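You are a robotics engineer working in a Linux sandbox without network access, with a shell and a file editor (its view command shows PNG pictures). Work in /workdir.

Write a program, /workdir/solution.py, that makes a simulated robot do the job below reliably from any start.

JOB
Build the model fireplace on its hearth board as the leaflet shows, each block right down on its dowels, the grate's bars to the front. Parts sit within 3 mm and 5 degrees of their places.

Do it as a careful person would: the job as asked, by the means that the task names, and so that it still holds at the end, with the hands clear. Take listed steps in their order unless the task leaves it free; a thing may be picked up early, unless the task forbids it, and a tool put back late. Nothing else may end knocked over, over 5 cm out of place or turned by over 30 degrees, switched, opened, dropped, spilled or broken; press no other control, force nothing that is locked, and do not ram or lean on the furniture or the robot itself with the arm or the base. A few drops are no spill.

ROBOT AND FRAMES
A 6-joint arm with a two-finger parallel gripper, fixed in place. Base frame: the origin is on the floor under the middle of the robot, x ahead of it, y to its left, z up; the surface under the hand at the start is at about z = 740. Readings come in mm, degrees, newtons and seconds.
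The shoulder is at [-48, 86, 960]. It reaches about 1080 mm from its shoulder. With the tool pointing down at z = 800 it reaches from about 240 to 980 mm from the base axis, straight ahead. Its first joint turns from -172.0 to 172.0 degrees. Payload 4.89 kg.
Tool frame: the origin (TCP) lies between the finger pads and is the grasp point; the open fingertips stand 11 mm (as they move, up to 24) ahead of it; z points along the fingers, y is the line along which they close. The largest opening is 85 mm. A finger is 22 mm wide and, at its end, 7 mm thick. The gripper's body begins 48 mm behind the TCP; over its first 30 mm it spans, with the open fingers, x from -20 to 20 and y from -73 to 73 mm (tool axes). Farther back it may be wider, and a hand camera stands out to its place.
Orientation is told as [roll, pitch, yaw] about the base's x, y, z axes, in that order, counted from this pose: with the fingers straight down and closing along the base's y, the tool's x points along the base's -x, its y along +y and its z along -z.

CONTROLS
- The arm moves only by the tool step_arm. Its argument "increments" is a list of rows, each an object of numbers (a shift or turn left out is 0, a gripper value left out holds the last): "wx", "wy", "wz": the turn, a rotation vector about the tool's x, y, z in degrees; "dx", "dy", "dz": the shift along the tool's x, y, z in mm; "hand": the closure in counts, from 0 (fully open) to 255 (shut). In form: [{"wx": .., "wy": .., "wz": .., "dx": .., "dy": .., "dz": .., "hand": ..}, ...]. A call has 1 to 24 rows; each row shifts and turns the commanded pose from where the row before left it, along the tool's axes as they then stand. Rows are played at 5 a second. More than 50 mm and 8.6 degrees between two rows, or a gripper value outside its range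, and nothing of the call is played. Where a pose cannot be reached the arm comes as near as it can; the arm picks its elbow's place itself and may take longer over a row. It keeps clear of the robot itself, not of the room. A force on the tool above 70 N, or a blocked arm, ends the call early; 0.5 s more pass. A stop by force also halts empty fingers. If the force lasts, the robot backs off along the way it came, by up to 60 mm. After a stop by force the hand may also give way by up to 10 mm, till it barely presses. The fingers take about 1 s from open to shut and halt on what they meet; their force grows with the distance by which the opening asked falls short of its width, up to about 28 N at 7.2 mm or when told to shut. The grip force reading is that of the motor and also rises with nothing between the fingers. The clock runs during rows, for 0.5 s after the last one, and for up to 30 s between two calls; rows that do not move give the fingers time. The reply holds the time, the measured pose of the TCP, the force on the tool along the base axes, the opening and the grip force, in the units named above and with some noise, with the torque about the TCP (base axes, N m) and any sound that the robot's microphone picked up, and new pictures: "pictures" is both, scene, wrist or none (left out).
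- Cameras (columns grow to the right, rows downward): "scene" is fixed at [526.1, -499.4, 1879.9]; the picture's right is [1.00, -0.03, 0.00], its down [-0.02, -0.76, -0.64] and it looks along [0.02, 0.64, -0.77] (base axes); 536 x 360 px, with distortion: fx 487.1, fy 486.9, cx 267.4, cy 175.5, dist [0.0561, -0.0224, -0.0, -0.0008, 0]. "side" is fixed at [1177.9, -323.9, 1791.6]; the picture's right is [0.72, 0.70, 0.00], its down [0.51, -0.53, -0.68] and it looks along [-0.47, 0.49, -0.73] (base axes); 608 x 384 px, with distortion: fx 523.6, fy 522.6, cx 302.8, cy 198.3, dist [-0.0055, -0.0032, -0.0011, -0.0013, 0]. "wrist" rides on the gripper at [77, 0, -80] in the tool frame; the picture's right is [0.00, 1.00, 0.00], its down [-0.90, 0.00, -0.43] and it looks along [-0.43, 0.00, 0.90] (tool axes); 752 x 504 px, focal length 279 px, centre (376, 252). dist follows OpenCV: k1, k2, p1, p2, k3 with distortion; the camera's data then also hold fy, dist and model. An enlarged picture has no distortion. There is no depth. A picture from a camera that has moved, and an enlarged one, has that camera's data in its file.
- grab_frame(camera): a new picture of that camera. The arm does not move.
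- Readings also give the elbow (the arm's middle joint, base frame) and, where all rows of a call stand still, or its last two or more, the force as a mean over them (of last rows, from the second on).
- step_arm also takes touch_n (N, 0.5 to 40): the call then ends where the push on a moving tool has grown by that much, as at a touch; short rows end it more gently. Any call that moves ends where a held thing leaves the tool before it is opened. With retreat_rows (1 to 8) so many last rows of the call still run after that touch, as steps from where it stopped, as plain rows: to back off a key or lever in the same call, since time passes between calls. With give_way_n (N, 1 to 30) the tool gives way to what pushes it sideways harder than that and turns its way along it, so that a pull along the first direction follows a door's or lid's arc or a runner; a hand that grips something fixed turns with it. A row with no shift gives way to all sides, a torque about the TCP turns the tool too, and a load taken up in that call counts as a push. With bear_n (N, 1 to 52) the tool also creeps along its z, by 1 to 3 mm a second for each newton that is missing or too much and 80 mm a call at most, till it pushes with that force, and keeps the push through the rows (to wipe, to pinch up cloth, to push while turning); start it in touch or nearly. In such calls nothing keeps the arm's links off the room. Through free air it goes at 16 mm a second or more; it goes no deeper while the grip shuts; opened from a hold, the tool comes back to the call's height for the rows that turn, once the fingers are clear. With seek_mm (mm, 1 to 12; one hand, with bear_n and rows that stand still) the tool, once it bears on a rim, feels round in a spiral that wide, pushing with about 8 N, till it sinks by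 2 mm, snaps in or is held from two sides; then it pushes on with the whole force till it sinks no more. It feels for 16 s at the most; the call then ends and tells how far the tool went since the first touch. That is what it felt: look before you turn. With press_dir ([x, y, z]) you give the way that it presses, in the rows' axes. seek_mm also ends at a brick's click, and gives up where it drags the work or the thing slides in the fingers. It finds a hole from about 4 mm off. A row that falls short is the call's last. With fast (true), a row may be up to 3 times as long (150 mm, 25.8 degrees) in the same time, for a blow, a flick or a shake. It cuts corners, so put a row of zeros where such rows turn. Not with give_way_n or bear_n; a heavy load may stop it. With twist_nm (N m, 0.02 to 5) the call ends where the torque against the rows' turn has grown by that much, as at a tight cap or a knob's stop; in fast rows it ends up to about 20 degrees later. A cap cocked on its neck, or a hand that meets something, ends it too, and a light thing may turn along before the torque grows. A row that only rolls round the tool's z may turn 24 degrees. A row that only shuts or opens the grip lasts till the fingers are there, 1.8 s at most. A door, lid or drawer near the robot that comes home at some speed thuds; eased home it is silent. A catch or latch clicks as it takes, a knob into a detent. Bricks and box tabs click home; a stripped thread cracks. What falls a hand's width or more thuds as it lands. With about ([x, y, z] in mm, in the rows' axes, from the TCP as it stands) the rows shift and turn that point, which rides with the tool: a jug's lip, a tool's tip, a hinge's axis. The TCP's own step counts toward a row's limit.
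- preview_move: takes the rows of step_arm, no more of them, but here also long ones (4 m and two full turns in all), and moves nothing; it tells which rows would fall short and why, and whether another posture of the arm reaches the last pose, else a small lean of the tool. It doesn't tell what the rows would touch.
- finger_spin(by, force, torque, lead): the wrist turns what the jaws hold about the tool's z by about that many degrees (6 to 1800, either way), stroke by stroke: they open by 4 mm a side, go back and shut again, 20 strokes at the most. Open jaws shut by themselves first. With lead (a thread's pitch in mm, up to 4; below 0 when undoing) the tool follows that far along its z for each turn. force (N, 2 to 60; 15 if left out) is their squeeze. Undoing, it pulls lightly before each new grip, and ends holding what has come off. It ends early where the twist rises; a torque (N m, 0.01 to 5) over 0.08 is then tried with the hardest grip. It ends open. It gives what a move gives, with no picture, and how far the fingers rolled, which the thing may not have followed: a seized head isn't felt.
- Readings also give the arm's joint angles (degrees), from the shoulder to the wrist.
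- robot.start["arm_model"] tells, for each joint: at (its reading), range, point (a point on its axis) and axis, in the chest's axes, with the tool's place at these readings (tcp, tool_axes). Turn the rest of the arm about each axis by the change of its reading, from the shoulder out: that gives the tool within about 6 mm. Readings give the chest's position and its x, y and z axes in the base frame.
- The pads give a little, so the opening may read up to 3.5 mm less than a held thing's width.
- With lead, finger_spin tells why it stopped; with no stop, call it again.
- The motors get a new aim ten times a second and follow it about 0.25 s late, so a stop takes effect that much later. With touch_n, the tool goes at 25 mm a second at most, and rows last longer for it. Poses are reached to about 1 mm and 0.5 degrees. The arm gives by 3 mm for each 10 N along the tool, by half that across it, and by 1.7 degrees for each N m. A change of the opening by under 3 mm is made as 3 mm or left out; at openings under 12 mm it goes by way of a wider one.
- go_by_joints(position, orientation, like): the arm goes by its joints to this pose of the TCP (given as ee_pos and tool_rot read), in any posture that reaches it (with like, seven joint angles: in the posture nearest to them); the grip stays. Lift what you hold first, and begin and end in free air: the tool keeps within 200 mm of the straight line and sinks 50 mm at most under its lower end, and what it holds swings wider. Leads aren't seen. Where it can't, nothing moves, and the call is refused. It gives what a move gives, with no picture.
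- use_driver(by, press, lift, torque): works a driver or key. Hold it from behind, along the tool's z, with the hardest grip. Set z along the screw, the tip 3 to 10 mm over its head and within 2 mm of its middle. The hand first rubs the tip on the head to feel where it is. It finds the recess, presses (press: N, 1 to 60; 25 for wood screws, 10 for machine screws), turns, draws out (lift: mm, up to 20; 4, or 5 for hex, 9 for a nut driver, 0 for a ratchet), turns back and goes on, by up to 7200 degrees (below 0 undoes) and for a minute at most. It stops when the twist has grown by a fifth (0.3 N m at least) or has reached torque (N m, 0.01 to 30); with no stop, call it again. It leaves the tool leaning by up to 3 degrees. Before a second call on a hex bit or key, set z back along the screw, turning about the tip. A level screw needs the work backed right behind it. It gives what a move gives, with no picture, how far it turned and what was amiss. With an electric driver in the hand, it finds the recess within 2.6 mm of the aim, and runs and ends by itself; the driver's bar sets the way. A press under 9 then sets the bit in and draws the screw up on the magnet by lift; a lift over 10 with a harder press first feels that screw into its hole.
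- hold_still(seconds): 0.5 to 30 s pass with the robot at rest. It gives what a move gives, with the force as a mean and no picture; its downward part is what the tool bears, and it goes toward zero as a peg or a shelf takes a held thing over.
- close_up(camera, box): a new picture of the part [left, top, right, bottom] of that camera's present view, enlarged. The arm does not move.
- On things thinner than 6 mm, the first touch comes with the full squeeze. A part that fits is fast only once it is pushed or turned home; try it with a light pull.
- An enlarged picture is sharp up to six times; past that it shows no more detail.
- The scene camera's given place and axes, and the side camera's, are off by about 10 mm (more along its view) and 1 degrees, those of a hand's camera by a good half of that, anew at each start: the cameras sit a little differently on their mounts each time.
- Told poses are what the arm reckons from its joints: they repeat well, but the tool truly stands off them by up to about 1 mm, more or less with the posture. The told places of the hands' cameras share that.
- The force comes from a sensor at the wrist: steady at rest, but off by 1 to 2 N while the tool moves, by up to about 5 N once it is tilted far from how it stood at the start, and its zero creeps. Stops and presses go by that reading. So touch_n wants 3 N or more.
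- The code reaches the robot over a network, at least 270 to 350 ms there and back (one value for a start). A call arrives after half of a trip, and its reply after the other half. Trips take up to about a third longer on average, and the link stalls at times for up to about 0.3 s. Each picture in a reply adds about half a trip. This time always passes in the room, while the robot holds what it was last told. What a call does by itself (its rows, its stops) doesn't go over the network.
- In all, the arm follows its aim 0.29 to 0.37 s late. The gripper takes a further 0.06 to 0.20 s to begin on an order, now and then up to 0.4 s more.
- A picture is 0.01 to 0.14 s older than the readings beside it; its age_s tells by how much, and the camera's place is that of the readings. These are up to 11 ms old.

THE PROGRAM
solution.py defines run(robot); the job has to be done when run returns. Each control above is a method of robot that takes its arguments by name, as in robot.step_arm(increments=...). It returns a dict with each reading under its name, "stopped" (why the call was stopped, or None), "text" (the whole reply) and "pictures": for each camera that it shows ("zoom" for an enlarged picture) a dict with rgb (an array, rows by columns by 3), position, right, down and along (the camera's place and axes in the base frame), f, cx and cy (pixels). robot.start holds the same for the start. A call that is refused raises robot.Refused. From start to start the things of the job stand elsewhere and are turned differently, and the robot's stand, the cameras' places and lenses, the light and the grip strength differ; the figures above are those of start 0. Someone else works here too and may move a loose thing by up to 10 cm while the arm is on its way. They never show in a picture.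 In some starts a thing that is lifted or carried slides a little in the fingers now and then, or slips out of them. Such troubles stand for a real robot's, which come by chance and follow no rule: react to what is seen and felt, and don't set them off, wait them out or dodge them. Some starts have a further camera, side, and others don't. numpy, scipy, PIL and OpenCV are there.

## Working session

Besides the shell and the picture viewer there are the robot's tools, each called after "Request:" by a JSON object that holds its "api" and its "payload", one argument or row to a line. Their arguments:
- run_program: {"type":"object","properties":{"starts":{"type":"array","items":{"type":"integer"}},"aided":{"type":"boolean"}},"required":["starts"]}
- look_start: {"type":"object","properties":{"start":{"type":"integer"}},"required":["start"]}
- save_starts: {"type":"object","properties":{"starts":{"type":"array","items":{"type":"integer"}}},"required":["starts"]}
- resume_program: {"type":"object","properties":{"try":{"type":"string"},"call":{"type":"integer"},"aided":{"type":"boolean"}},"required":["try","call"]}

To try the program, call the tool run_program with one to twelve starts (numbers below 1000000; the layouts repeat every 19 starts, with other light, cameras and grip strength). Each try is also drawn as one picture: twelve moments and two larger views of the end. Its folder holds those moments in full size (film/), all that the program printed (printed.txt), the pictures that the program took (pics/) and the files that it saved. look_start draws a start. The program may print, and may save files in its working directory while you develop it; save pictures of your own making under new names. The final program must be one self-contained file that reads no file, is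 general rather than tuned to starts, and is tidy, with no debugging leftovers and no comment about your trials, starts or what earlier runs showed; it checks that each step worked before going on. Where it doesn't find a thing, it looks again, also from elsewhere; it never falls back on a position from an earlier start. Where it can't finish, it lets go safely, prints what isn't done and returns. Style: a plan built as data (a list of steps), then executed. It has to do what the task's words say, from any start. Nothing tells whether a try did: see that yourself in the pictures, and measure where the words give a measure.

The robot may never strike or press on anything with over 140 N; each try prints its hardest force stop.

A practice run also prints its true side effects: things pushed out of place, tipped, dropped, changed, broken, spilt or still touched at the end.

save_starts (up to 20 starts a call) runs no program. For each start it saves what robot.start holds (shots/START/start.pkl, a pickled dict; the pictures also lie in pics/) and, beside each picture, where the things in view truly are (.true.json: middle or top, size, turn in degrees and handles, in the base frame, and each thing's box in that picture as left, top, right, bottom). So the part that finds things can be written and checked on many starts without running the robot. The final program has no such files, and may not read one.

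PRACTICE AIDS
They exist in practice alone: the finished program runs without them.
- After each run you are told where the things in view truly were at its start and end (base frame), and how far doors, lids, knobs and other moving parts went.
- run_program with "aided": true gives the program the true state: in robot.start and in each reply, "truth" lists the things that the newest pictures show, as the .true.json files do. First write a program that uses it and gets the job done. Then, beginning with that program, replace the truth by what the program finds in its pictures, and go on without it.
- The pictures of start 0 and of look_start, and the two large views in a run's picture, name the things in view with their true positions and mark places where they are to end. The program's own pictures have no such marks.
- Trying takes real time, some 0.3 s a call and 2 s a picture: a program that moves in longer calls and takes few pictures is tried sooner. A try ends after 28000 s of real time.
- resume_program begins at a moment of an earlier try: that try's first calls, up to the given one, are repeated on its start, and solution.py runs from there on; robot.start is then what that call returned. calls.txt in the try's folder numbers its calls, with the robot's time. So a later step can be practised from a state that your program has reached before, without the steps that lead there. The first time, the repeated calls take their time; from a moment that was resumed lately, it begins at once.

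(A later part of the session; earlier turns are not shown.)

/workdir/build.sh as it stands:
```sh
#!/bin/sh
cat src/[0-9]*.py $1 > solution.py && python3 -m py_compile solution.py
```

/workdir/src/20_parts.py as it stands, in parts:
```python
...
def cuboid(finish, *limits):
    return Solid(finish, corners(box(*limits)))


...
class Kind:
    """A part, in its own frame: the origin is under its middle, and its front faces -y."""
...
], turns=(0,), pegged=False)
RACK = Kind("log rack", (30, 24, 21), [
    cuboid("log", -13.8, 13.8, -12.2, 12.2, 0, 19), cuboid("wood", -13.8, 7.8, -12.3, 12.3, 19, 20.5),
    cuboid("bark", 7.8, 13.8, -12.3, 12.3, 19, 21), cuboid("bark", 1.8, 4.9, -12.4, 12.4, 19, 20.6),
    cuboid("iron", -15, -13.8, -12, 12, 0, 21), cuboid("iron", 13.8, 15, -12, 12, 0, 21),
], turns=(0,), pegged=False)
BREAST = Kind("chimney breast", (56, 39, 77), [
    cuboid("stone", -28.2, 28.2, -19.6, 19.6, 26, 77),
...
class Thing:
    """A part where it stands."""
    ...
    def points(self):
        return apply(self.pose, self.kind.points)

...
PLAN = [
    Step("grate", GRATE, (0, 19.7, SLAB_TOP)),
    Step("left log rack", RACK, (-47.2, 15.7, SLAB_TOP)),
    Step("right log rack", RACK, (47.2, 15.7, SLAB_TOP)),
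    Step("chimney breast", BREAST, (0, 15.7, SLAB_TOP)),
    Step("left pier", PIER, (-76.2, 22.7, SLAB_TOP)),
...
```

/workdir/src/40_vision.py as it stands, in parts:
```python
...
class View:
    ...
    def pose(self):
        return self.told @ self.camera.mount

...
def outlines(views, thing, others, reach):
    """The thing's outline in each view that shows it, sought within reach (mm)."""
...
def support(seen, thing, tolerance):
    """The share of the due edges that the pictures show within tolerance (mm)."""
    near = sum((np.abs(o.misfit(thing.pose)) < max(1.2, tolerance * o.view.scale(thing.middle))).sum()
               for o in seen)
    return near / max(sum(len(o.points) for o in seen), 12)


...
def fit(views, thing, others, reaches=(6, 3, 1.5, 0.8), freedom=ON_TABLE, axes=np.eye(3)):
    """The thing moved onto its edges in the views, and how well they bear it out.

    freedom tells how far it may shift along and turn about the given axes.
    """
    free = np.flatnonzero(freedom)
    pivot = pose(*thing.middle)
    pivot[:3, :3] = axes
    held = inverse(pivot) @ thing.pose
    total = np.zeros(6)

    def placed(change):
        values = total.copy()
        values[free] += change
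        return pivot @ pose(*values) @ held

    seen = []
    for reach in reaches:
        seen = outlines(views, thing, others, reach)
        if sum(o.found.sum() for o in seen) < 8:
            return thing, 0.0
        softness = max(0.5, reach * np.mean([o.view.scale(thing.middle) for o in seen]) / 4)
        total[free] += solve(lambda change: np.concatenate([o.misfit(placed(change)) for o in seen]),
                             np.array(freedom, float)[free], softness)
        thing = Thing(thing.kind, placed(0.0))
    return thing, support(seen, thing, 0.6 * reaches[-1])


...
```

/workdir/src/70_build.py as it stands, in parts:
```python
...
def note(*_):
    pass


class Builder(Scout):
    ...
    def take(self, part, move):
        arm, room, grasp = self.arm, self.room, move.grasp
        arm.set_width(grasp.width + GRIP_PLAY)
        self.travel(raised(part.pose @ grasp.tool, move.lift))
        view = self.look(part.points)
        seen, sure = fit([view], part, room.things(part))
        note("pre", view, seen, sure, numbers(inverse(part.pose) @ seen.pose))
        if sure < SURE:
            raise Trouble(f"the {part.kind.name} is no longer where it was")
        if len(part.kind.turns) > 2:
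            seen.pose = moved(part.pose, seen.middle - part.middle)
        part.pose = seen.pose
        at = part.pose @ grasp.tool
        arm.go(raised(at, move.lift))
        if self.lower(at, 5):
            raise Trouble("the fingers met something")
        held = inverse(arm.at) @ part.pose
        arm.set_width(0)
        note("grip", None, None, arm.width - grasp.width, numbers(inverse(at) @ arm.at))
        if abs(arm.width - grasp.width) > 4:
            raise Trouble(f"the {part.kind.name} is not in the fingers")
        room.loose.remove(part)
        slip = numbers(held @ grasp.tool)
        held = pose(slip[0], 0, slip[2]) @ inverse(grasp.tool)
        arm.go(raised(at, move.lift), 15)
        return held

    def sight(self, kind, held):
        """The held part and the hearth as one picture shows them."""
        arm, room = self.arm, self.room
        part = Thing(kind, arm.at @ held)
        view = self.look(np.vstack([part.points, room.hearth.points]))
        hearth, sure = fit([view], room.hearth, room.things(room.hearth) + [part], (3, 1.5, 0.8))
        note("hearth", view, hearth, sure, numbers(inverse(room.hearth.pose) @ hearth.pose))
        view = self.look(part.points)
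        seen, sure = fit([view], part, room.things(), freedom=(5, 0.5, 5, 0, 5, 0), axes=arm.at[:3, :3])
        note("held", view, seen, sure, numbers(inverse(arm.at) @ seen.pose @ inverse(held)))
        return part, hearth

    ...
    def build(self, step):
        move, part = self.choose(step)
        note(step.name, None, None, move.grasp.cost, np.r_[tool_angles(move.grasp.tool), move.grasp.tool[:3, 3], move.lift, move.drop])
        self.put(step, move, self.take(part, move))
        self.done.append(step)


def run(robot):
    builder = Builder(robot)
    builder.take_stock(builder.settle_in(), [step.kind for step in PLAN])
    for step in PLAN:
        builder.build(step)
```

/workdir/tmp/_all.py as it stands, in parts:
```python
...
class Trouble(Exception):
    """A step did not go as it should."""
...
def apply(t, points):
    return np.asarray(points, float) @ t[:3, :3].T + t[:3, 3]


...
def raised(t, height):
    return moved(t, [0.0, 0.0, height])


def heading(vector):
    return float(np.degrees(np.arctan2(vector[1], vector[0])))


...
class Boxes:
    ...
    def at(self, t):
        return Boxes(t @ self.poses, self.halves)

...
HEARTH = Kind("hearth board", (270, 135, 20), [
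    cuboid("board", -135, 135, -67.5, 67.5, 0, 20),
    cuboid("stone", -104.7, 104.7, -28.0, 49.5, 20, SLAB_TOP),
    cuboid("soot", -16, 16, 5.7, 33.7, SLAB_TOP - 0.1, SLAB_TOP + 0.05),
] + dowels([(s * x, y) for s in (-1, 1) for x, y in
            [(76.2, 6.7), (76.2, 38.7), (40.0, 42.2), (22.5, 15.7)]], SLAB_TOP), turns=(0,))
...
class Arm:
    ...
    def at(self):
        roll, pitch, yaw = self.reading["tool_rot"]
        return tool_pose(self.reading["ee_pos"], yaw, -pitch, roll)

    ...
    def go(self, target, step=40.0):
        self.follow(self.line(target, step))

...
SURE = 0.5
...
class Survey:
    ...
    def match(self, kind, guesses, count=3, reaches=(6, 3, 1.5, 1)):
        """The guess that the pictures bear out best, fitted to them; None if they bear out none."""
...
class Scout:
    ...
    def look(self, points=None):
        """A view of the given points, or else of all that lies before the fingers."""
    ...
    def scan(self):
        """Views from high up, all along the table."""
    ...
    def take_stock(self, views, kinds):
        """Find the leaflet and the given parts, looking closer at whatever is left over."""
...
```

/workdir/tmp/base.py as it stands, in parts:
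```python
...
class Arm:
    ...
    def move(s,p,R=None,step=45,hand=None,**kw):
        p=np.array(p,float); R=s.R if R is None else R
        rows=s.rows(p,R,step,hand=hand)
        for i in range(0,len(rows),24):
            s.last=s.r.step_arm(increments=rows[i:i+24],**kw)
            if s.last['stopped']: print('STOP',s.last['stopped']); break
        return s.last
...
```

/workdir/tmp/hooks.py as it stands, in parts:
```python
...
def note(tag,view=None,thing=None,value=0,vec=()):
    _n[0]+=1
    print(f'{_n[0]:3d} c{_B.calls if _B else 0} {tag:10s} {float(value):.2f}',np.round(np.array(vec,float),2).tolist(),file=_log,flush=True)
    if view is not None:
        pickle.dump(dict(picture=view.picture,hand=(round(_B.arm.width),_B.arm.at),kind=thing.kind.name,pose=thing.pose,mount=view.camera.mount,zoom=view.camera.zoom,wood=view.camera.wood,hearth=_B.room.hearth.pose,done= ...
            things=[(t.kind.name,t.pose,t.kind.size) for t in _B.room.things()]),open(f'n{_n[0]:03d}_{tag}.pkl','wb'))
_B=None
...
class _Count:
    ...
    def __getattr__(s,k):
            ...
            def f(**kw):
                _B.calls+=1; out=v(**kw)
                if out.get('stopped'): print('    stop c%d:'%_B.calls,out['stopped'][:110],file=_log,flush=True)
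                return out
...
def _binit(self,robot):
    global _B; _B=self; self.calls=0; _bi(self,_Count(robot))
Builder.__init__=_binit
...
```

View /workdir/tmp/o.png

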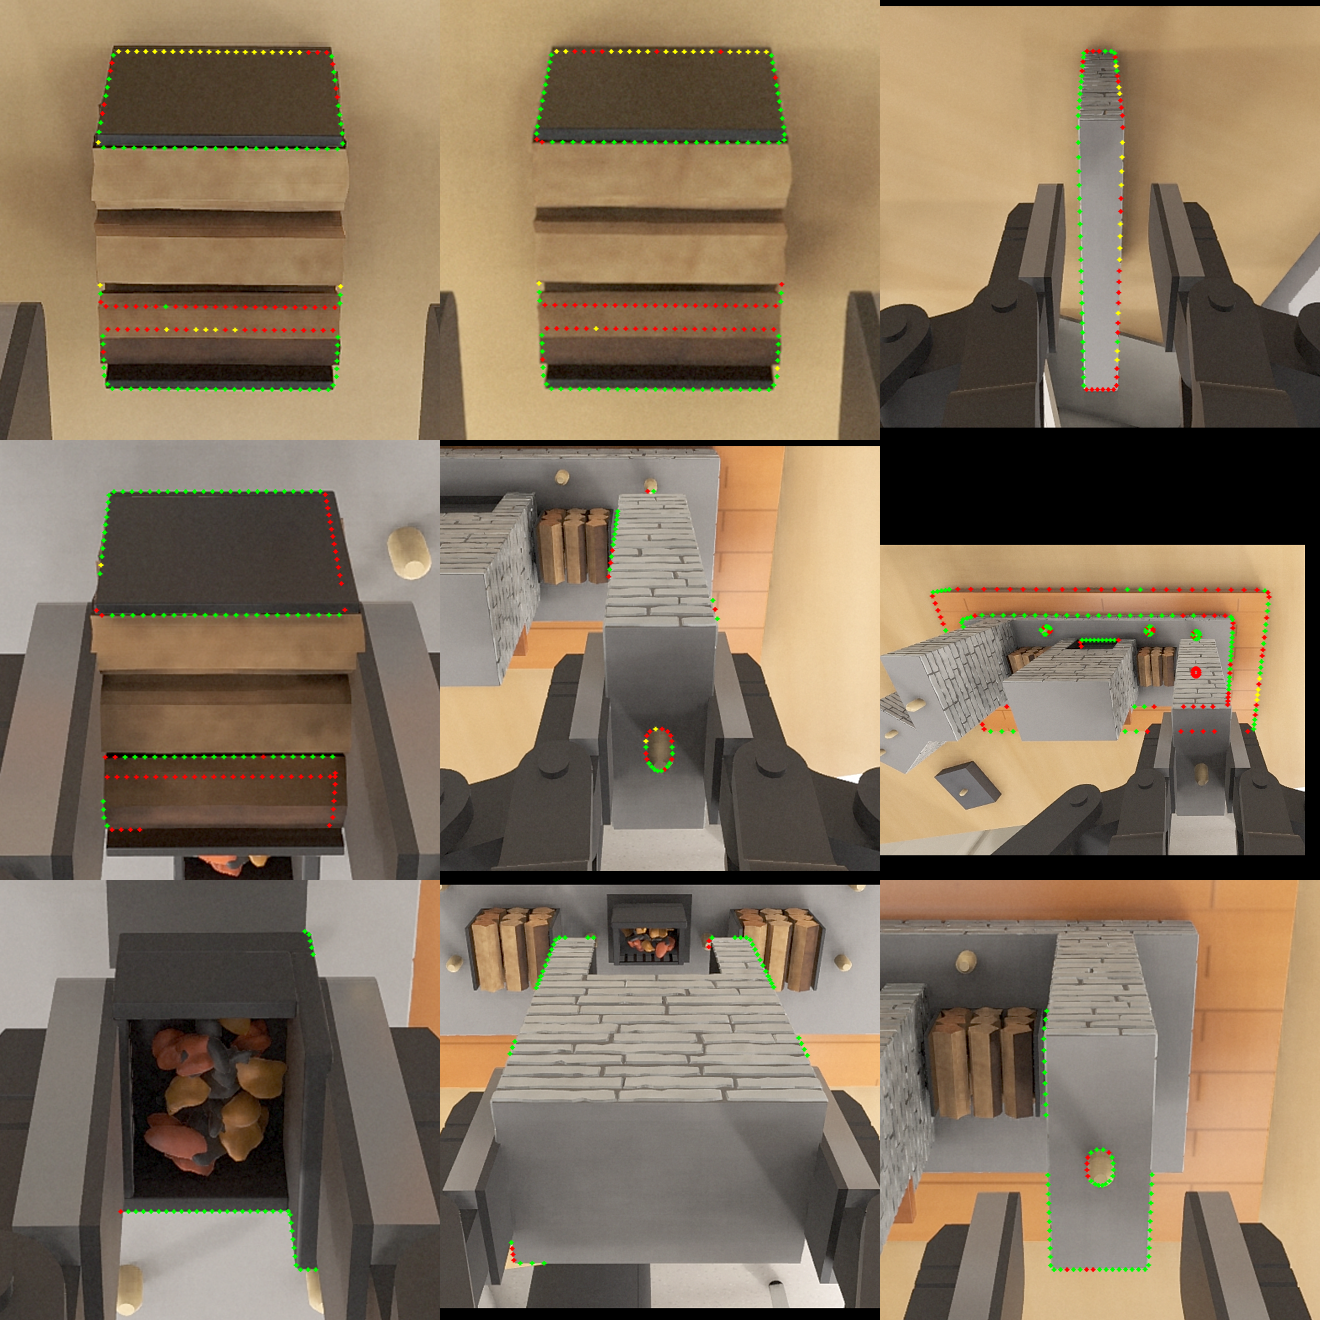

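```bash
cd /workdir && python3 - <<'E'
import json,glob,pickle
f=sorted(glob.glob('shots/4/pics/*wrist*.true.json'))[0]
T=json.load(open(f)); print(json.dumps(T)[:900])
T=pickle.load(open('runs/007_start0/truth.pkl','rb')); print(str(T)[:900])
E
ls runs/009_start4/pics | head; ls runs/009_start4/pics | wc -l; du -sh runs; df -h . | tail -1
```

```text
{"time_s": 0.0, "things": [{"name": "hearth board", "centre": [564.0, 302.0, 762.0], "size": [270.0, 135.0, 44.0], "yaw": -55.0, "tilt": 0, "foot_top_z": [740.0, 784.0], "box": [445, 0, 725, 233]}, {"name": "log rack", "centre": [509.0, 117.0, 751.0], "size": [30.0, 25.0, 22.0], "yaw": -132.0, "tilt": 0, "foot_top_z": [740.0, 762.0], "box": [402, 43, 440, 89]}, {"name": "brick pier", "centre": [274.0, 417.0, 782.0], "size": [20.0, 53.0, 84.0], "yaw": 27.0, "tilt": 0, "foot_top_z": [740.0, 824.0]}, {"name": "log rack", "centre": [556.0, 59.0, 751.0], "size": [30.0, 25.0, 22.0], "yaw": 128.0, "tilt": 0, "foot_top_z": [740.0, 762.0], "box": [350, 97, 384, 134]}, {"name": "brick pier", "centre": [797.0, -10.0, 782.0], "size": [20.0, 53.0, 84.0], "yaw": 143.0, "tilt": 0, "foot_top_z": [740.0, 824.0], "box": [294, 277, 343, 337]}, {"name": "fire grate", "centre": [320.0, 461.0, 750.0], "size":
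[{'name': 'hearth board', 'centre': [591.0, 389.0, 762.0], 'size': [270.0, 135.0, 44.0], 'yaw': -44.0, 'tilt': 0, 'foot_top_z': [740.0, 784.0]}, {'name': 'log rack', 'centre': [330.0, 663.0, 751.0], 'size': [30.0, 25.0, 22.0], 'yaw': 171.0, 'tilt': 0, 'foot_top_z': [740.0, 762.0]}, {'name': 'brick pier', 'centre': [273.0, 636.0, 782.0], 'size': [20.0, 53.0, 84.0], 'yaw': 40.0, 'tilt': 0, 'foot_top_z': [740.0, 824.0]}, {'name': 'log rack', 'centre': [420.0, 360.0, 751.0], 'size': [30.0, 25.0, 22.0], 'yaw': -128.0, 'tilt': 0, 'foot_top_z': [740.0, 762.0]}, {'name': 'brick pier', 'centre': [862.0, 95.0, 782.0], 'size': [20.0, 53.0, 84.0], 'yaw': 170.0, 'tilt': 0, 'foot_top_z': [740.0, 824.0]}, {'name': 'fire grate', 'centre': [247.0, 515.0, 750.0], 'size': [26.0, 20.0, 21.0], 'yaw': -63.0, 'tilt': 0, 'foot_top_z': [740.0, 761.0]}, {'name': 'chimney breast', 'centre': [763.0, 281.0, 779.0], 
000_scene.json
000_scene.png
000_side.json
000_side.png
000_wrist.json
000_wrist.png
003_zoom.json
003_zoom.png
006_zoom.json
006_zoom.png
88
557M	runs
/dev/vda        252G  2.0G   80G   3% /
```

View /workdir/runs/009_start4/film.png

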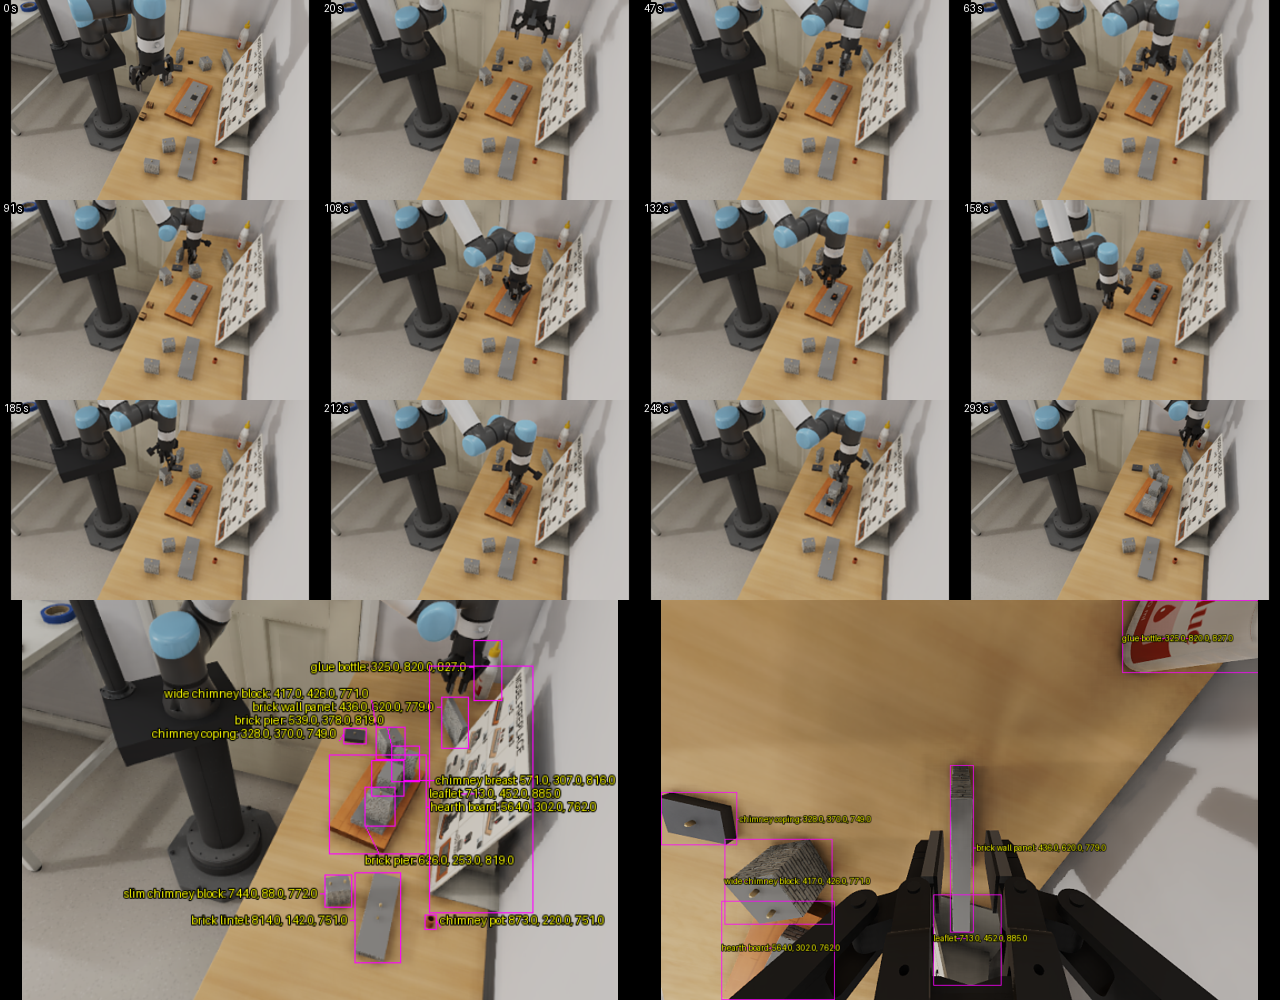

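```bash
cd /workdir && ls runs/009_start4/film; sed -n 30,62p runs/009_start4/calls.txt | tr '\n' ';'; python3 - <<'E'
import cv2,glob,numpy as np
fs=sorted(glob.glob('/workdir/runs/009_start4/film/*'))
ims=[cv2.imread(f) for f in fs]; print([i.shape for i in ims])
ims=[cv2.resize(i[40:250,250:500],None,fx=1.6,fy=1.6) for i in ims[2:8]]
cv2.imwrite('/workdir/tmp/o.png',np.vstack([np.hstack(ims[:3]),np.hstack(ims[3:])]))
E
```

```text
00_0s.png
01_20s.png
02_47s.png
03_63s.png
04_91s.png
05_108s.png
06_132s.png
07_158s.png
08_185s.png
09_212s.png
10_248s.png
11_293s.png
30 58.8 s close_up;31 62.6 s step_arm;32 62.9 s close_up;33 67.1 s step_arm;34 67.4 s close_up;35 78.7 s step_arm;36 84.5 s step_arm;37 85.7 s step_arm;38 85.9 s close_up;39 87.3 s step_arm;40 90.8 s step_arm;41 92.4 s step_arm;42 94.4 s step_arm;43 97.6 s step_arm;44 97.9 s close_up;45 98.5 s close_up;46 99.9 s step_arm;47 102.9 s step_arm;48 106.6 s step_arm;49 108.4 s step_arm;50 110.0 s step_arm;51 110.3 s close_up;52 112.0 s step_arm;53 117.8 s step_arm;54 119.3 s step_arm;55 119.7 s close_up;56 121.1 s step_arm;57 123.5 s step_arm;58 125.1 s step_arm;59 126.5 s step_arm;60 132.4 s step_arm;61 135.3 s step_arm;62 135.6 s close_up;[(400, 640, 3), (400, 640, 3), (400, 640, 3), (400, 640, 3), (400, 640, 3), (400, 640, 3), (400, 640, 3), (400, 640, 3), (400, 640, 3), (400, 640, 3), (400, 640, 3), (400, 640, 3)]
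```

View /workdir/tmp/o.png

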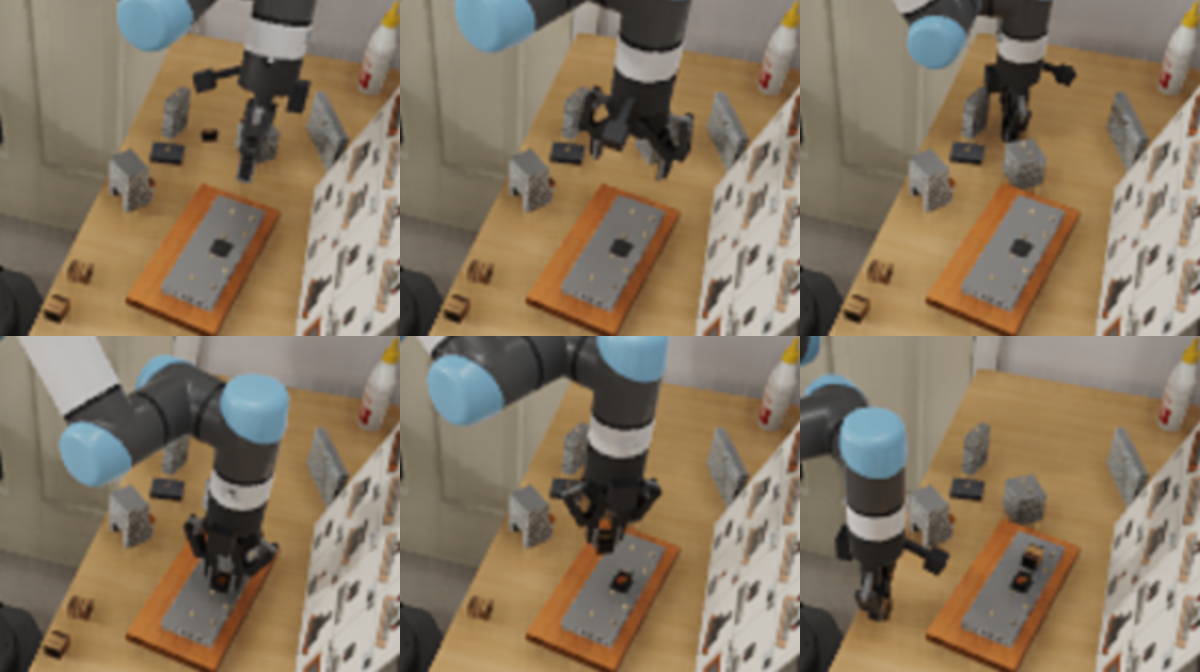

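```bash
cd /workdir && python3 - <<'E'
s=open('src/20_parts.py').read()
a=s.index('RACK = Kind'); b=s.index('BREAST = Kind')
s=s[:a]+'''RACK = Kind("log rack", (30, 24, 21), [
    cuboid("log", -13.8, 13.8, -12.2, 12.2, 0, 19), cuboid("wood", -13.8, 3.6, -12.3, 12.3, 19, 20.5),
    cuboid("bark", 3.6, 13.8, -12.3, 12.3, 19, 20.5),
    cuboid("iron", -15, -13.8, -12, 12, 0, 21), cuboid("iron", 13.8, 15, -12, 12, 0, 21),
], turns=(0,), pegged=False)
'''+s[b:]
open('src/20_parts.py','w').write(s)
s=open('src/40_vision.py').read()
s=s.replace("""    return thing, support(seen, thing, 0.6 * reaches[-1])
""","""    reach = max(reaches[-1], 1.5)
    return thing, support(outlines(views, thing, others, reach), thing, 0.6 * reach)
""").replace("""    seen = []
    for reach in reaches:
        seen = outlines(views, thing, others, reach)
        if sum""","""    for reach in reaches:
        seen = outlines(views, thing, others, reach)
        if sum""")
open('src/40_vision.py','w').write(s)
s=open('src/70_build.py').read()
s=s.replace("""        if sure < SURE:
            raise Trouble(f"the {part.kind.name} is no""","""        if sure < 0.45:
            raise Trouble(f"the {part.kind.name} is no""")
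s=s.replace("""        arm.go(raised(at, move.lift), 15)
        return held""","""        first = Thing(part.kind, arm.at @ held)
        note("gripped", self.look(first.points), first)
        arm.go(raised(at, move.lift), 15)
        return held""")
s=s.replace("""        note("held", view, seen, sure,""","""        note("held", view, part, sure,""")
s=s.replace("""    for step in PLAN:
        builder.build(step)
""","""    for step in PLAN:
        for _ in range(3):
            try:
                builder.build(step)
                break
            except Trouble as trouble:
                note("TROUBLE " + str(trouble))
                arm = builder.arm
                if 3 < arm.width and arm.reading["grip_force"] > 10:
                    return
                arm.go(raised(arm.aim, 60))
                builder.take_stock(builder.scan(), [s.kind for s in PLAN if s not in builder.done])
        else:
            return
""")
open('src/70_build.py','w').write(s)
s=open('tmp/hooks.py').read()
s=s.replace("""    print(f'{_n[0]:3d} c{_B.calls if _B else 0} {tag:10s} {float(value):.2f}',np.round(np.array(vec,float),2).tolist(),file=_log,flush=True)
""","""    tr=''
    if thing is not None and _B.truth:
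        mid=apply(thing.pose,(thing.kind.points.min(0)+thing.kind.points.max(0))/2)
        c=[t for t in _B.truth if t['name'].endswith(thing.kind.name)]
        if c:
            t=min(c,key=lambda t:np.linalg.norm(t['centre']-mid))
            tr='true-est(tool) %s yaw %.0f tilt %s'%(np.round((t['centre']-mid)@_B.arm.at[:3,:3],1).tolist(),(t['yaw']-heading(thing.pose[:,0])+90)%180-90,t['tilt'])
    print(f'{_n[0]:3d} c{_B.calls if _B else 0} {tag:10s} {float(value):.2f}',np.round(np.array(vec,float),1).tolist(),tr,file=_log,flush=True)
""")
s=s.replace("done=[s.name for s in _B.done],","done=[s.name for s in _B.done],truth=_B.truth,")
s=s.replace("""                if out.get('stopped'): print(""","""                if out.get('truth'): _B.truth=out['truth']
                if out.get('stopped') and 'as much as was asked' not in out['stopped']: print(""")
s=s.replace("self.calls=0;","self.calls=0; self.truth=None;")
open('tmp/hooks.py','w').write(s)
E
./build.sh tmp/hooks.py
```

```text
(no output)
```

Request:
{"api": "run_program", "payload": {
  "starts": [0,2,4,5,6,10],
  "aided": true
}}

```text
start 0: the program ran to its end; ended at 372 s after 175 calls; force stops 0; side effects: none; picture: runs/010_start0/film.png
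truly, at the start (base frame, mm): hearth board middle [591.0, 389.0, 762.0], turned -44.0 degrees; log rack middle [330.0, 663.0, 751.0], turned 171.0 degrees; brick pier middle [273.0, 636.0, 782.0], turned 40.0 degrees; log rack middle [420.0, 360.0, 751.0], turned -128.0 degrees; brick pier middle [862.0, 95.0, 782.0], turned 170.0 degrees; fire grate middle [247.0, 515.0, 750.0], turned -63.0 degrees; chimney breast middle [763.0, 281.0, 779.0], turned 107.0 degrees; brick wall panel middle [440.0, 720.0, 779.0], turned -37.0 degrees; brick lintel middle [921.0, 257.0, 751.0], turned 1.0 degrees; wide chimney block middle [371.0, 580.0, 771.0], turned 170.0 degrees; slim chimney block middle [739.0, 173.0, 772.0], turned -69.0 degrees; chimney coping middle [465.0, 534.0, 749.0], turned -44.0 degrees; chimney pot middle [539.0, 200.0, 751.0], turned 52.0 degrees; leaflet middle [682.0, 543.0, 885.0], turned -47.0 degrees; door lever middle [-130.0, 609.0, 1021.0], turned to -0.0 degrees (shut 0.0, open 40.0)
truly, at the end (base frame, mm): hearth board middle [591.0, 389.0, 762.0], turned -44.0 degrees; log rack middle [568.0, 433.0, 788.0], turned 136.0 degrees; brick pier middle [552.0, 459.0, 819.0], turned -44.0 degrees; log rack middle [635.0, 367.0, 788.0], turned -44.0 degrees; brick pier middle [661.0, 352.0, 819.0], turned 136.0 degrees; fire grate middle [604.0, 404.0, 787.0], turned -44.0 degrees; chimney breast middle [597.0, 395.0, 816.0], turned -44.0 degrees; brick wall panel middle [620.0, 419.0, 816.0], turned 136.0 degrees; brick lintel middle [921.0, 257.0, 751.0], turned 1.0 degrees; wide chimney block middle [371.0, 580.0, 771.0], turned 170.0 degrees; slim chimney block middle [739.0, 173.0, 772.0], turned -69.0 degrees; chimney coping middle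 [465.0, 534.0, 749.0], turned -44.0 degrees; chimney pot middle [539.0, 200.0, 751.0], turned 52.0 degrees; masking tape middle [1046.0, 156.0, 752.0], turned -135.0 degrees
truly, parts that move: door lever turns from 0 (shut) to 40 (open) degrees: -0 at the start, -0 to -0 on the way, -0 at the end
EXC a pose is out of reach
done 7 calls 175 t 371.8 real 298

start 2: the program ran to its end; ended at 613 s after 291 calls; force stops 0; side effects: fp stack2 on the floor; picture: runs/010_start2/film.png
truly, at the start (base frame, mm): hearth board middle [590.0, 239.0, 762.0], turned -44.0 degrees; log rack middle [558.0, 101.0, 751.0], turned -21.0 degrees; brick pier middle [385.0, 256.0, 782.0], turned -54.0 degrees; log rack middle [674.0, -92.0, 751.0], turned -131.0 degrees; brick pier middle [808.0, -203.0, 782.0], turned 59.0 degrees; fire grate middle [300.0, 360.0, 750.0], turned -50.0 degrees; chimney breast middle [704.0, -8.0, 779.0], turned -122.0 degrees; brick wall panel middle [463.0, 546.0, 779.0], turned -46.0 degrees; brick lintel middle [940.0, 70.0, 751.0], turned -169.0 degrees; wide chimney block middle [364.0, 490.0, 771.0], turned 125.0 degrees; slim chimney block middle [800.0, 9.0, 772.0], turned 21.0 degrees; chimney coping middle [224.0, 412.0, 749.0], turned 133.0 degrees; chimney pot middle [752.0, -111.0, 751.0], turned 114.0 degrees; leaflet middle [737.0, 357.0, 885.0], turned -47.0 degrees; glue bottle middle [360.0, 714.0, 827.0], turned -35.0 degrees
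truly, at the end (base frame, mm): hearth board middle [590.0, 239.0, 762.0], turned -44.0 degrees; log rack middle [634.0, 218.0, 788.0], turned -44.0 degrees; brick pier middle [550.0, 308.0, 819.0], turned 137.0 degrees; log rack middle [566.0, 283.0, 788.0], turned -44.0 degrees; brick pier middle [664.0, 198.0, 820.0], turned -44.0 degrees; fire grate middle [603.0, 253.0, 787.0], turned -44.0 degrees; chimney breast middle [595.0, 245.0, 816.0], turned -44.0 degrees; brick wall panel middle [713.0, 274.0, 776.0], turned 133.0 degrees; brick lintel middle [605.0, 257.0, 867.0], turned 136.0 degrees; wide chimney block middle [440.0, 125.0, 764.0], turned -71.0 degrees; slim chimney block middle [145.0, -779.0, 16.0], turned 102.0 degrees; chimney coping middle [605.0, 257.0, 880.0], turned 137.0 degrees; chimney pot middle [651.0, 210.0, 879.0], turned 79.0 degrees; leaflet middle [738.0, 358.0, 885.0], turned -47.0 degrees
truly, parts that move: door lever turns from 0 (shut) to 40 (open) degrees: -0 at the start, -0 to -0 on the way, -0 at the end
done 12 calls 291 t 611.9 real 469

start 4: the program ran to its end; ended at 497 s after 247 calls; force stops 0; side effects: none; picture: runs/010_start4/film.png
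truly, at the start (base frame, mm): hearth board middle [564.0, 302.0, 762.0], turned -55.0 degrees; log rack middle [509.0, 117.0, 751.0], turned -132.0 degrees; brick pier middle [274.0, 417.0, 782.0], turned 27.0 degrees; log rack middle [556.0, 59.0, 751.0], turned 128.0 degrees; brick pier middle [797.0, -10.0, 782.0], turned 143.0 degrees; fire grate middle [320.0, 461.0, 750.0], turned -110.0 degrees; chimney breast middle [393.0, 266.0, 779.0], turned -177.0 degrees; brick wall panel middle [436.0, 620.0, 779.0], turned -21.0 degrees; brick lintel middle [814.0, 142.0, 751.0], turned -44.0 degrees; wide chimney block middle [389.0, 512.0, 771.0], turned 172.0 degrees; slim chimney block middle [744.0, 88.0, 772.0], turned -107.0 degrees; chimney coping middle [328.0, 370.0, 749.0], turned 53.0 degrees; chimney pot middle [873.0, 220.0, 751.0], turned 102.0 degrees; leaflet middle [713.0, 452.0, 885.0], turned -43.0 degrees
truly, at the end (base frame, mm): hearth board middle [564.0, 302.0, 762.0], turned -55.0 degrees; log rack middle [550.0, 351.0, 788.0], turned -55.0 degrees; brick pier middle [627.0, 252.0, 819.0], turned -55.0 degrees; log rack middle [604.0, 273.0, 788.0], turned 125.0 degrees; brick pier middle [477.0, 453.0, 760.0], turned -55.0 degrees; fire grate middle [581.0, 314.0, 787.0], turned -55.0 degrees; chimney breast middle [571.0, 307.0, 816.0], turned -55.0 degrees; brick wall panel middle [608.0, 435.0, 771.0], turned -44.0 degrees; brick lintel middle [583.0, 313.0, 866.0], turned -55.0 degrees; wide chimney block middle [583.0, 313.0, 904.0], turned 125.0 degrees; slim chimney block middle [583.0, 313.0, 961.0], turned 125.0 degrees; chimney coping middle [583.0, 314.0, 995.0], turned -55.0 degrees; chimney pot middle [583.0, 314.0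, 1009.0], turned 162.0 degrees; leaflet middle [715.0, 453.0, 885.0], turned -43.0 degrees
done 12 calls 247 t 496.4 real 405

start 5: the program ran to its end; ended at 340 s after 169 calls; force stops 0; side effects: none; picture: runs/010_start5/film.png
truly, at the start (base frame, mm): hearth board middle [580.0, 247.0, 762.0], turned -54.0 degrees; log rack middle [297.0, 565.0, 751.0], turned 7.0 degrees; brick pier middle [454.0, 167.0, 782.0], turned 144.0 degrees; log rack middle [542.0, 89.0, 751.0], turned -121.0 degrees; brick pier middle [666.0, 59.0, 782.0], turned 3.0 degrees; fire grate middle [357.0, 304.0, 750.0], turned -54.0 degrees; chimney breast middle [860.0, -68.0, 779.0], turned 66.0 degrees; brick wall panel middle [427.0, 577.0, 779.0], turned -30.0 degrees; brick lintel middle [926.0, 137.0, 751.0], turned -34.0 degrees; wide chimney block middle [380.0, 478.0, 771.0], turned 135.0 degrees; slim chimney block middle [727.0, -31.0, 772.0], turned -1.0 degrees; chimney coping middle [274.0, 460.0, 749.0], turned -153.0 degrees; chimney pot middle [787.0, -114.0, 751.0], turned 70.0 degrees; leaflet middle [682.0, 403.0, 885.0], turned -44.0 degrees
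truly, at the end (base frame, mm): hearth board middle [552.0, 299.0, 762.0], turned -53.0 degrees; log rack middle [562.0, 283.0, 788.0], turned -56.0 degrees; brick pier middle [565.0, 302.0, 816.0], turned 124.0 degrees; log rack middle [619.0, 138.0, 751.0], turned -47.0 degrees; brick pier middle [665.0, 152.0, 750.0], turned 112.0 degrees; fire grate middle [596.0, 257.0, 787.0], turned -55.0 degrees; chimney breast middle [590.0, 248.0, 816.0], turned -55.0 degrees; brick wall panel middle [807.0, 129.0, 747.0], turned 125.0 degrees; brick lintel middle [926.0, 137.0, 751.0], turned -34.0 degrees; wide chimney block middle [380.0, 478.0, 771.0], turned 135.0 degrees; slim chimney block middle [727.0, -31.0, 772.0], turned -1.0 degrees; chimney coping middle [274.0, 460.0, 749.0], turned -153.0 degrees; chimney pot middle [787.0, -114.0, 751.0], turned 70.0 degrees; masking tape middle [1047.0, 14.0, 752.0], turned -135.0 degrees
EXC a pose is out of reach
done 7 calls 169 t 339.5 real 272

start 6: the program ran to its end; ended at 796 s after 380 calls; force stops 0; side effects: none; picture: runs/010_start6/film.png
truly, at the start (base frame, mm): hearth board middle [520.0, 302.0, 762.0], turned -43.0 degrees; log rack middle [401.0, 512.0, 751.0], turned 67.0 degrees; brick pier middle [286.0, 326.0, 782.0], turned -105.0 degrees; log rack middle [390.0, 244.0, 751.0], turned 150.0 degrees; brick pier middle [472.0, 144.0, 782.0], turned -39.0 degrees; fire grate middle [347.0, 381.0, 750.0], turned -84.0 degrees; chimney breast middle [661.0, 132.0, 779.0], turned -47.0 degrees; brick wall panel middle [430.0, 640.0, 779.0], turned -73.0 degrees; brick lintel middle [743.0, -102.0, 751.0], turned -86.0 degrees; wide chimney block middle [305.0,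 463.0, 771.0], turned 67.0 degrees; slim chimney block middle [836.0, 7.0, 772.0], turned -139.0 degrees; chimney coping middle [178.0, 455.0, 749.0], turned 6.0 degrees; chimney pot middle [533.0, 47.0, 751.0], turned 59.0 degrees
truly, at the end (base frame, mm): hearth board middle [520.0, 302.0, 762.0], turned -43.0 degrees; log rack middle [496.0, 346.0, 788.0], turned -43.0 degrees; brick pier middle [599.0, 258.0, 821.0], turned 137.0 degrees; log rack middle [564.0, 282.0, 788.0], turned -43.0 degrees; brick pier middle [480.0, 371.0, 819.0], turned -42.0 degrees; fire grate middle [533.0, 317.0, 787.0], turned -43.0 degrees; chimney breast middle [526.0, 308.0, 816.0], turned -43.0 degrees; brick wall panel middle [580.0, 406.0, 779.0], turned -44.0 degrees; brick lintel middle [536.0, 319.0, 866.0], turned 137.0 degrees; wide chimney block middle [536.0, 320.0, 903.0], turned -43.0 degrees; slim chimney block middle [536.0, 319.0, 961.0], turned 137.0 degrees; chimney coping middle [536.0, 319.0, 996.0], turned -43.0 degrees; chimney pot middle [520.0, 14.0, 748.0], turned -16.0 degrees; leaflet middle [708.0, 376.0, 885.0], turned -44.0 degrees
truly, parts that move: door lever turns from 0 (shut) to 40 (open) degrees: -0 at the start, -0 to -0 on the way, -0 at the end
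done 11 calls 380 t 795.5 real 591

start 10: the program ran to its end; ended at 470 s after 211 calls; force stops 0; side effects: none; picture: runs/010_start10/film.png
truly, at the start (base frame, mm): hearth board middle [552.0, 299.0, 762.0], turned -47.0 degrees; log rack middle [169.0, 469.0, 751.0], turned -57.0 degrees; brick pier middle [452.0, 223.0, 782.0], turned 167.0 degrees; log rack middle [866.0, 126.0, 751.0], turned 113.0 degrees; brick pier middle [848.0, -27.0, 782.0], turned 64.0 degrees; fire grate middle [435.0, 438.0, 750.0], turned 35.0 degrees; chimney breast middle [776.0, 191.0, 779.0], turned 56.0 degrees; brick wall panel middle [392.0, 602.0, 779.0], turned -35.0 degrees; brick lintel middle [903.0, 233.0, 751.0], turned -48.0 degrees; wide chimney block middle [380.0, 395.0, 771.0], turned -51.0 degrees; slim chimney block middle [778.0, 84.0, 772.0], turned -158.0 degrees; chimney coping middle [304.0, 565.0, 749.0], turned 160.0 degrees; chimney pot middle [624.0, 21.0, 751.0], turned -162.0 degrees
truly, at the end (base frame, mm): hearth board middle [552.0, 299.0, 762.0], turned -47.0 degrees; log rack middle [531.0, 345.0, 788.0], turned -47.0 degrees; brick pier middle [620.0, 259.0, 819.0], turned 133.0 degrees; log rack middle [595.0, 275.0, 788.0], turned -47.0 degrees; brick pier middle [517.0, 370.0, 819.0], turned -47.0 degrees; fire grate middle [566.0, 313.0, 787.0], turned -47.0 degrees; chimney breast middle [558.0, 305.0, 816.0], turned -47.0 degrees; brick wall panel middle [583.0, 328.0, 816.0], turned 133.0 degrees; brick lintel middle [903.0, 233.0, 751.0], turned -48.0 degrees; wide chimney block middle [380.0, 395.0, 771.0], turned -51.0 degrees; slim chimney block middle [778.0, 84.0, 772.0], turned -158.0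 degrees; chimney coping middle [304.0, 565.0, 749.0], turned 160.0 degrees; chimney pot middle [624.0, 21.0, 751.0], turned -162.0 degrees; masking tape middle [1047.0, 85.0, 752.0], turned -135.0 degrees
EXC a pose is out of reach
done 7 calls 211 t 469.3 real 356
```

```bash
cd /workdir && cat > tmp/sum.py <<'E'
import sys,re
for d in sys.argv[1:]:
    print('==',d); line=''
    for l in open(d+'/log.txt'):
        m=re.match(r'\s*(\d+) c(\d+) (.*?) +(-?[\d.]+) (\[.*?\])(.*)',l)
        if not m:
            if 'stop' in l or 'Trouble' in l: line+=' !'+l.strip()[:60]
            continue
        n,c,tag,val,vec,tr=m.groups(); vec=eval(vec); tr=tr.replace('true-est(tool)','').replace('yaw','y').replace('tilt','t').replace(', ',' ')
        if tag=='held': line+=f' held#{n}{tr}'
        elif tag=='above' and float(val): line+=f' ABOVE {vec[2]}'
        elif tag=='seat': line+=f' seat {vec[2]}{"" if float(val) else " NOTOUCH"}'
        elif tag=='hearth' and (max(map(abs,vec))>0.8 or float(val)<0.5): line+=f' HEARTH {val} {vec[:2]}'
        elif tag=='pre' and float(val)<0.6: line+=f' PRE#{n} {val}'
        elif tag.startswith('TROUBLE'): line+=' '+tag[:50]
        elif tag not in('pre','grip','gripped','hearth','above','placed'): print(line); line=f'c{c} {tag[:12]}'
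    print(line)
E
python3 tmp/sum.py runs/010_start{0,2,4,5,6,10}
```

```text
== runs/010_start0

c35 grate held#6  [-0.0 -0.2 -0.1] y 0 t 0 seat 0.0
c52 left log rac PRE#11 0.49 held#15  [-0.0 -0.4 2.0] y 0 t 0 seat -2.3
c70 right log ra held#24  [0.2 -0.9 -0.9] y 0 t 0 seat -0.2
c87 chimney brea held#33  [-0.5 0.3 -0.7] y 0 t 0 seat -0.1
c105 left pier held#42  [0.6 -0.3 0.0] y 0 t 0 seat -0.1
c122 right pier held#51  [0.1 -0.1 -0.5] y 0 t 0 seat 0.2
c139 wall panel held#60  [0.5 0.6 -0.4] y 0 t 0 seat -0.2 TROUBLE the lintel can't be taken TROUBLE the lintel can't be taken !raise Trouble(f"the {step.name} can't be taken") !<run_path>.Trouble: the lintel can't be taken !raise Trouble("a pose is out of reach") !<run_path>.Trouble: a pose is out of reach
== runs/010_start2

c34 grate held#6  [0.8 0.0 -1.0] y -0 t 0 seat 0.2
c51 left log rac held#15  [0.1 0.2 -1.4] y -0 t 0 seat -0.1
c68 right log ra held#24  [0.3 -0.2 -1.6] y -0 t 0 seat -0.2
c85 chimney brea held#33  [-0.4 0.3 -0.9] y 1 t 0 seat -0.3
c104 left pier held#42  [0.4 0.3 -0.4] y -0 t 0 seat 0.0
c122 right pier held#51  [0.4 1.2 -0.7] y -0 t 1 seat -0.5
c139 wall panel held#60  [-1.7 0.2 1.6] y -0 t 3 ABOVE -67.0 seat -77.0
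c157 lintel held#69  [-0.6 -0.3 -0.7] y -0 t 1 seat -2.2
c174 wide block !stop c183: stopped in row 12: the held thing left the tool;  TROUBLE stopped in row 12: the held thing left the
c199 wide block held#83  [0.0 0.5 5.9] y -0 t 1 ABOVE -6.0 seat -16.0
c217 slim block PRE#88 0.00 TROUBLE the slim chimney block is no longer where 
c237 slim block HEARTH 0.49 [0.5, -0.4] held#95  [0.3 0.9 -0.5] y -1 t 0 ABOVE -2.8 seat -12.8
c253 coping held#104  [-0.5 -0.4 -0.7] y -0 t 0 seat 3.4 NOTOUCH
c272 pot HEARTH 0.43 [0.5, -0.3] held#113  [0.6 0.6 -0.7] y -21 t 0 seat 3.0 NOTOUCH
== runs/010_start4

c34 grate held#6  [-0.4 0.2 -0.2] y 0 t 0 seat 0.1
c52 left log rac held#15  [0.9 0.6 0.7] y 0 t 0 seat -0.2
c69 right log ra held#24  [-1.2 0.6 -0.0] y 0 t 0 seat -0.1
c86 chimney brea held#33  [0.4 0.4 0.9] y 0 t 0 seat -0.6
c104 left pier held#42  [0.9 0.8 -0.0] y 1 t 1 seat 0.0
c122 right pier held#51  [0.8 0.2 -0.1] y -0 t 0 seat 0.0
c139 wall panel held#60  [-0.3 -0.5 -0.1] y -0 t 0 ABOVE -67.5 seat -77.5
c156 lintel held#69  [-0.7 0.2 0.6] y 0 t 0 seat -0.2
c173 wide block held#78  [1.4 0.2 0.2] y 0 t 0 seat -5.9
c190 slim block HEARTH 0.53 [0.5, -0.9] held#87  [0.9 0.5 0.3] y -1 t 0 seat -8.7
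c209 coping HEARTH 0.56 [-0.4, -1.0] held#96  [0.5 0.5 1.1] y 0 t 0 seat -5.4
c228 pot held#105  [1.1 0.2 -0.6] y -23 t 0 seat -4.1
== runs/010_start5

c34 grate HEARTH 0.00 [0.0, 0.0] held#6  [0.1 -0.8 0.4] y -0 t 0 seat -0.0
c51 left log rac HEARTH 0.10 [0.8, -0.2] held#15  [0.1 -1.1 -1.2] y 0 t 0 seat -6.8
c68 right log ra HEARTH 0.14 [0.3, -0.0] held#24  [-1.4 -0.6 2.9] y 0 t 0 seat -3.5
c85 chimney brea HEARTH 0.05 [0.5, -0.1] held#33  [-1.0 -0.3 0.4] y -0 t 0 seat -0.5
c103 left pier HEARTH 0.12 [-0.5, -0.2] held#42  [-0.6 0.8 -0.3] y 0 t 0 ABOVE -11.0 seat -21.0
c119 right pier HEARTH 0.11 [-1.0, -0.2] held#51  [0.0 0.5 -0.2] y -0 t 0 seat 4.7 NOTOUCH
c136 wall panel HEARTH 0.11 [1.2, -0.2] held#60  [-0.6 -0.2 0.2] y -0 t 0 ABOVE -67.9 seat -77.9 TROUBLE the lintel can't be taken TROUBLE the lintel can't be taken !raise Trouble(f"the {step.name} can't be taken") !<run_path>.Trouble: the lintel can't be taken !raise Trouble("a pose is out of reach") !<run_path>.Trouble: a pose is out of reach
== runs/010_start6

c47 grate held#6  [0.5 0.1 0.1] y 0 t 0 seat -0.3
c64 left log rac held#15  [0.7 0.2 -1.4] y 0 t 0 seat 0.8 TROUBLE the right log rack can't be taken
c98 right log ra held#25  [0.8 -0.4 -0.4] y -0 t 0 seat -0.4
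c117 chimney brea held#34  [-0.7 -0.1 -0.3] y 0 t 0 seat -0.6
c134 left pier held#43  [-0.1 -0.5 0.0] y 0 t 0 seat -0.5
c151 right pier held#52  [0.1 -0.2 -0.1] y -0 t 0 seat -0.2
c169 wall panel held#61  [-0.3 -0.4 -0.6] y -0 t 0 ABOVE -66.4 seat -76.4
c186 lintel !stop c195: stopped in row 23: the held thing left the tool;  TROUBLE stopped in row 23: the held thing left the
c219 lintel held#75  [-0.1 0.2 2.4] y -0 t 0 seat -3.6
c236 wide block held#84  [0.8 -0.4 -0.2] y 0 t 0 seat -6.1
c253 slim block held#93  [0.4 0.2 -0.1] y 0 t 0 seat -7.9
c270 coping held#102  [0.3 0.4 0.4] y 0 t 0 seat -7.8 TROUBLE the pot can't be taken TROUBLE the pot can't be taken TROUBLE the pot can't be taken
== runs/010_start10

c53 grate held#6  [0.5 -0.1 -0.1] y -0 t 0 seat -0.4 TROUBLE the left log rack can't be taken
c87 left log rac held#16  [1.5 0.1 -1.1] y 0 t 0 seat 0.4
c105 right log ra held#25  [0.6 0.7 -1.2] y -0 t 0 seat 0.0
c124 chimney brea held#34  [-0.4 -0.8 -0.5] y -0 t 0 seat -0.3
c141 left pier held#43  [0.3 -0.3 -0.9] y -0 t 0 seat -1.6
c159 right pier HEARTH 0.49 [-0.1, -0.3] held#52  [0.5 -0.4 -0.7] y -0 t 1 seat 0.1
c176 wall panel held#61  [-0.5 -0.2 -0.4] y -0 t 1 seat -0.2 TROUBLE the lintel can't be taken TROUBLE the lintel can't be taken !raise Trouble(f"the {step.name} can't be taken") !<run_path>.Trouble: the lintel can't be taken !raise Trouble("a pose is out of reach") !<run_path>.Trouble: a pose is out of reach
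```

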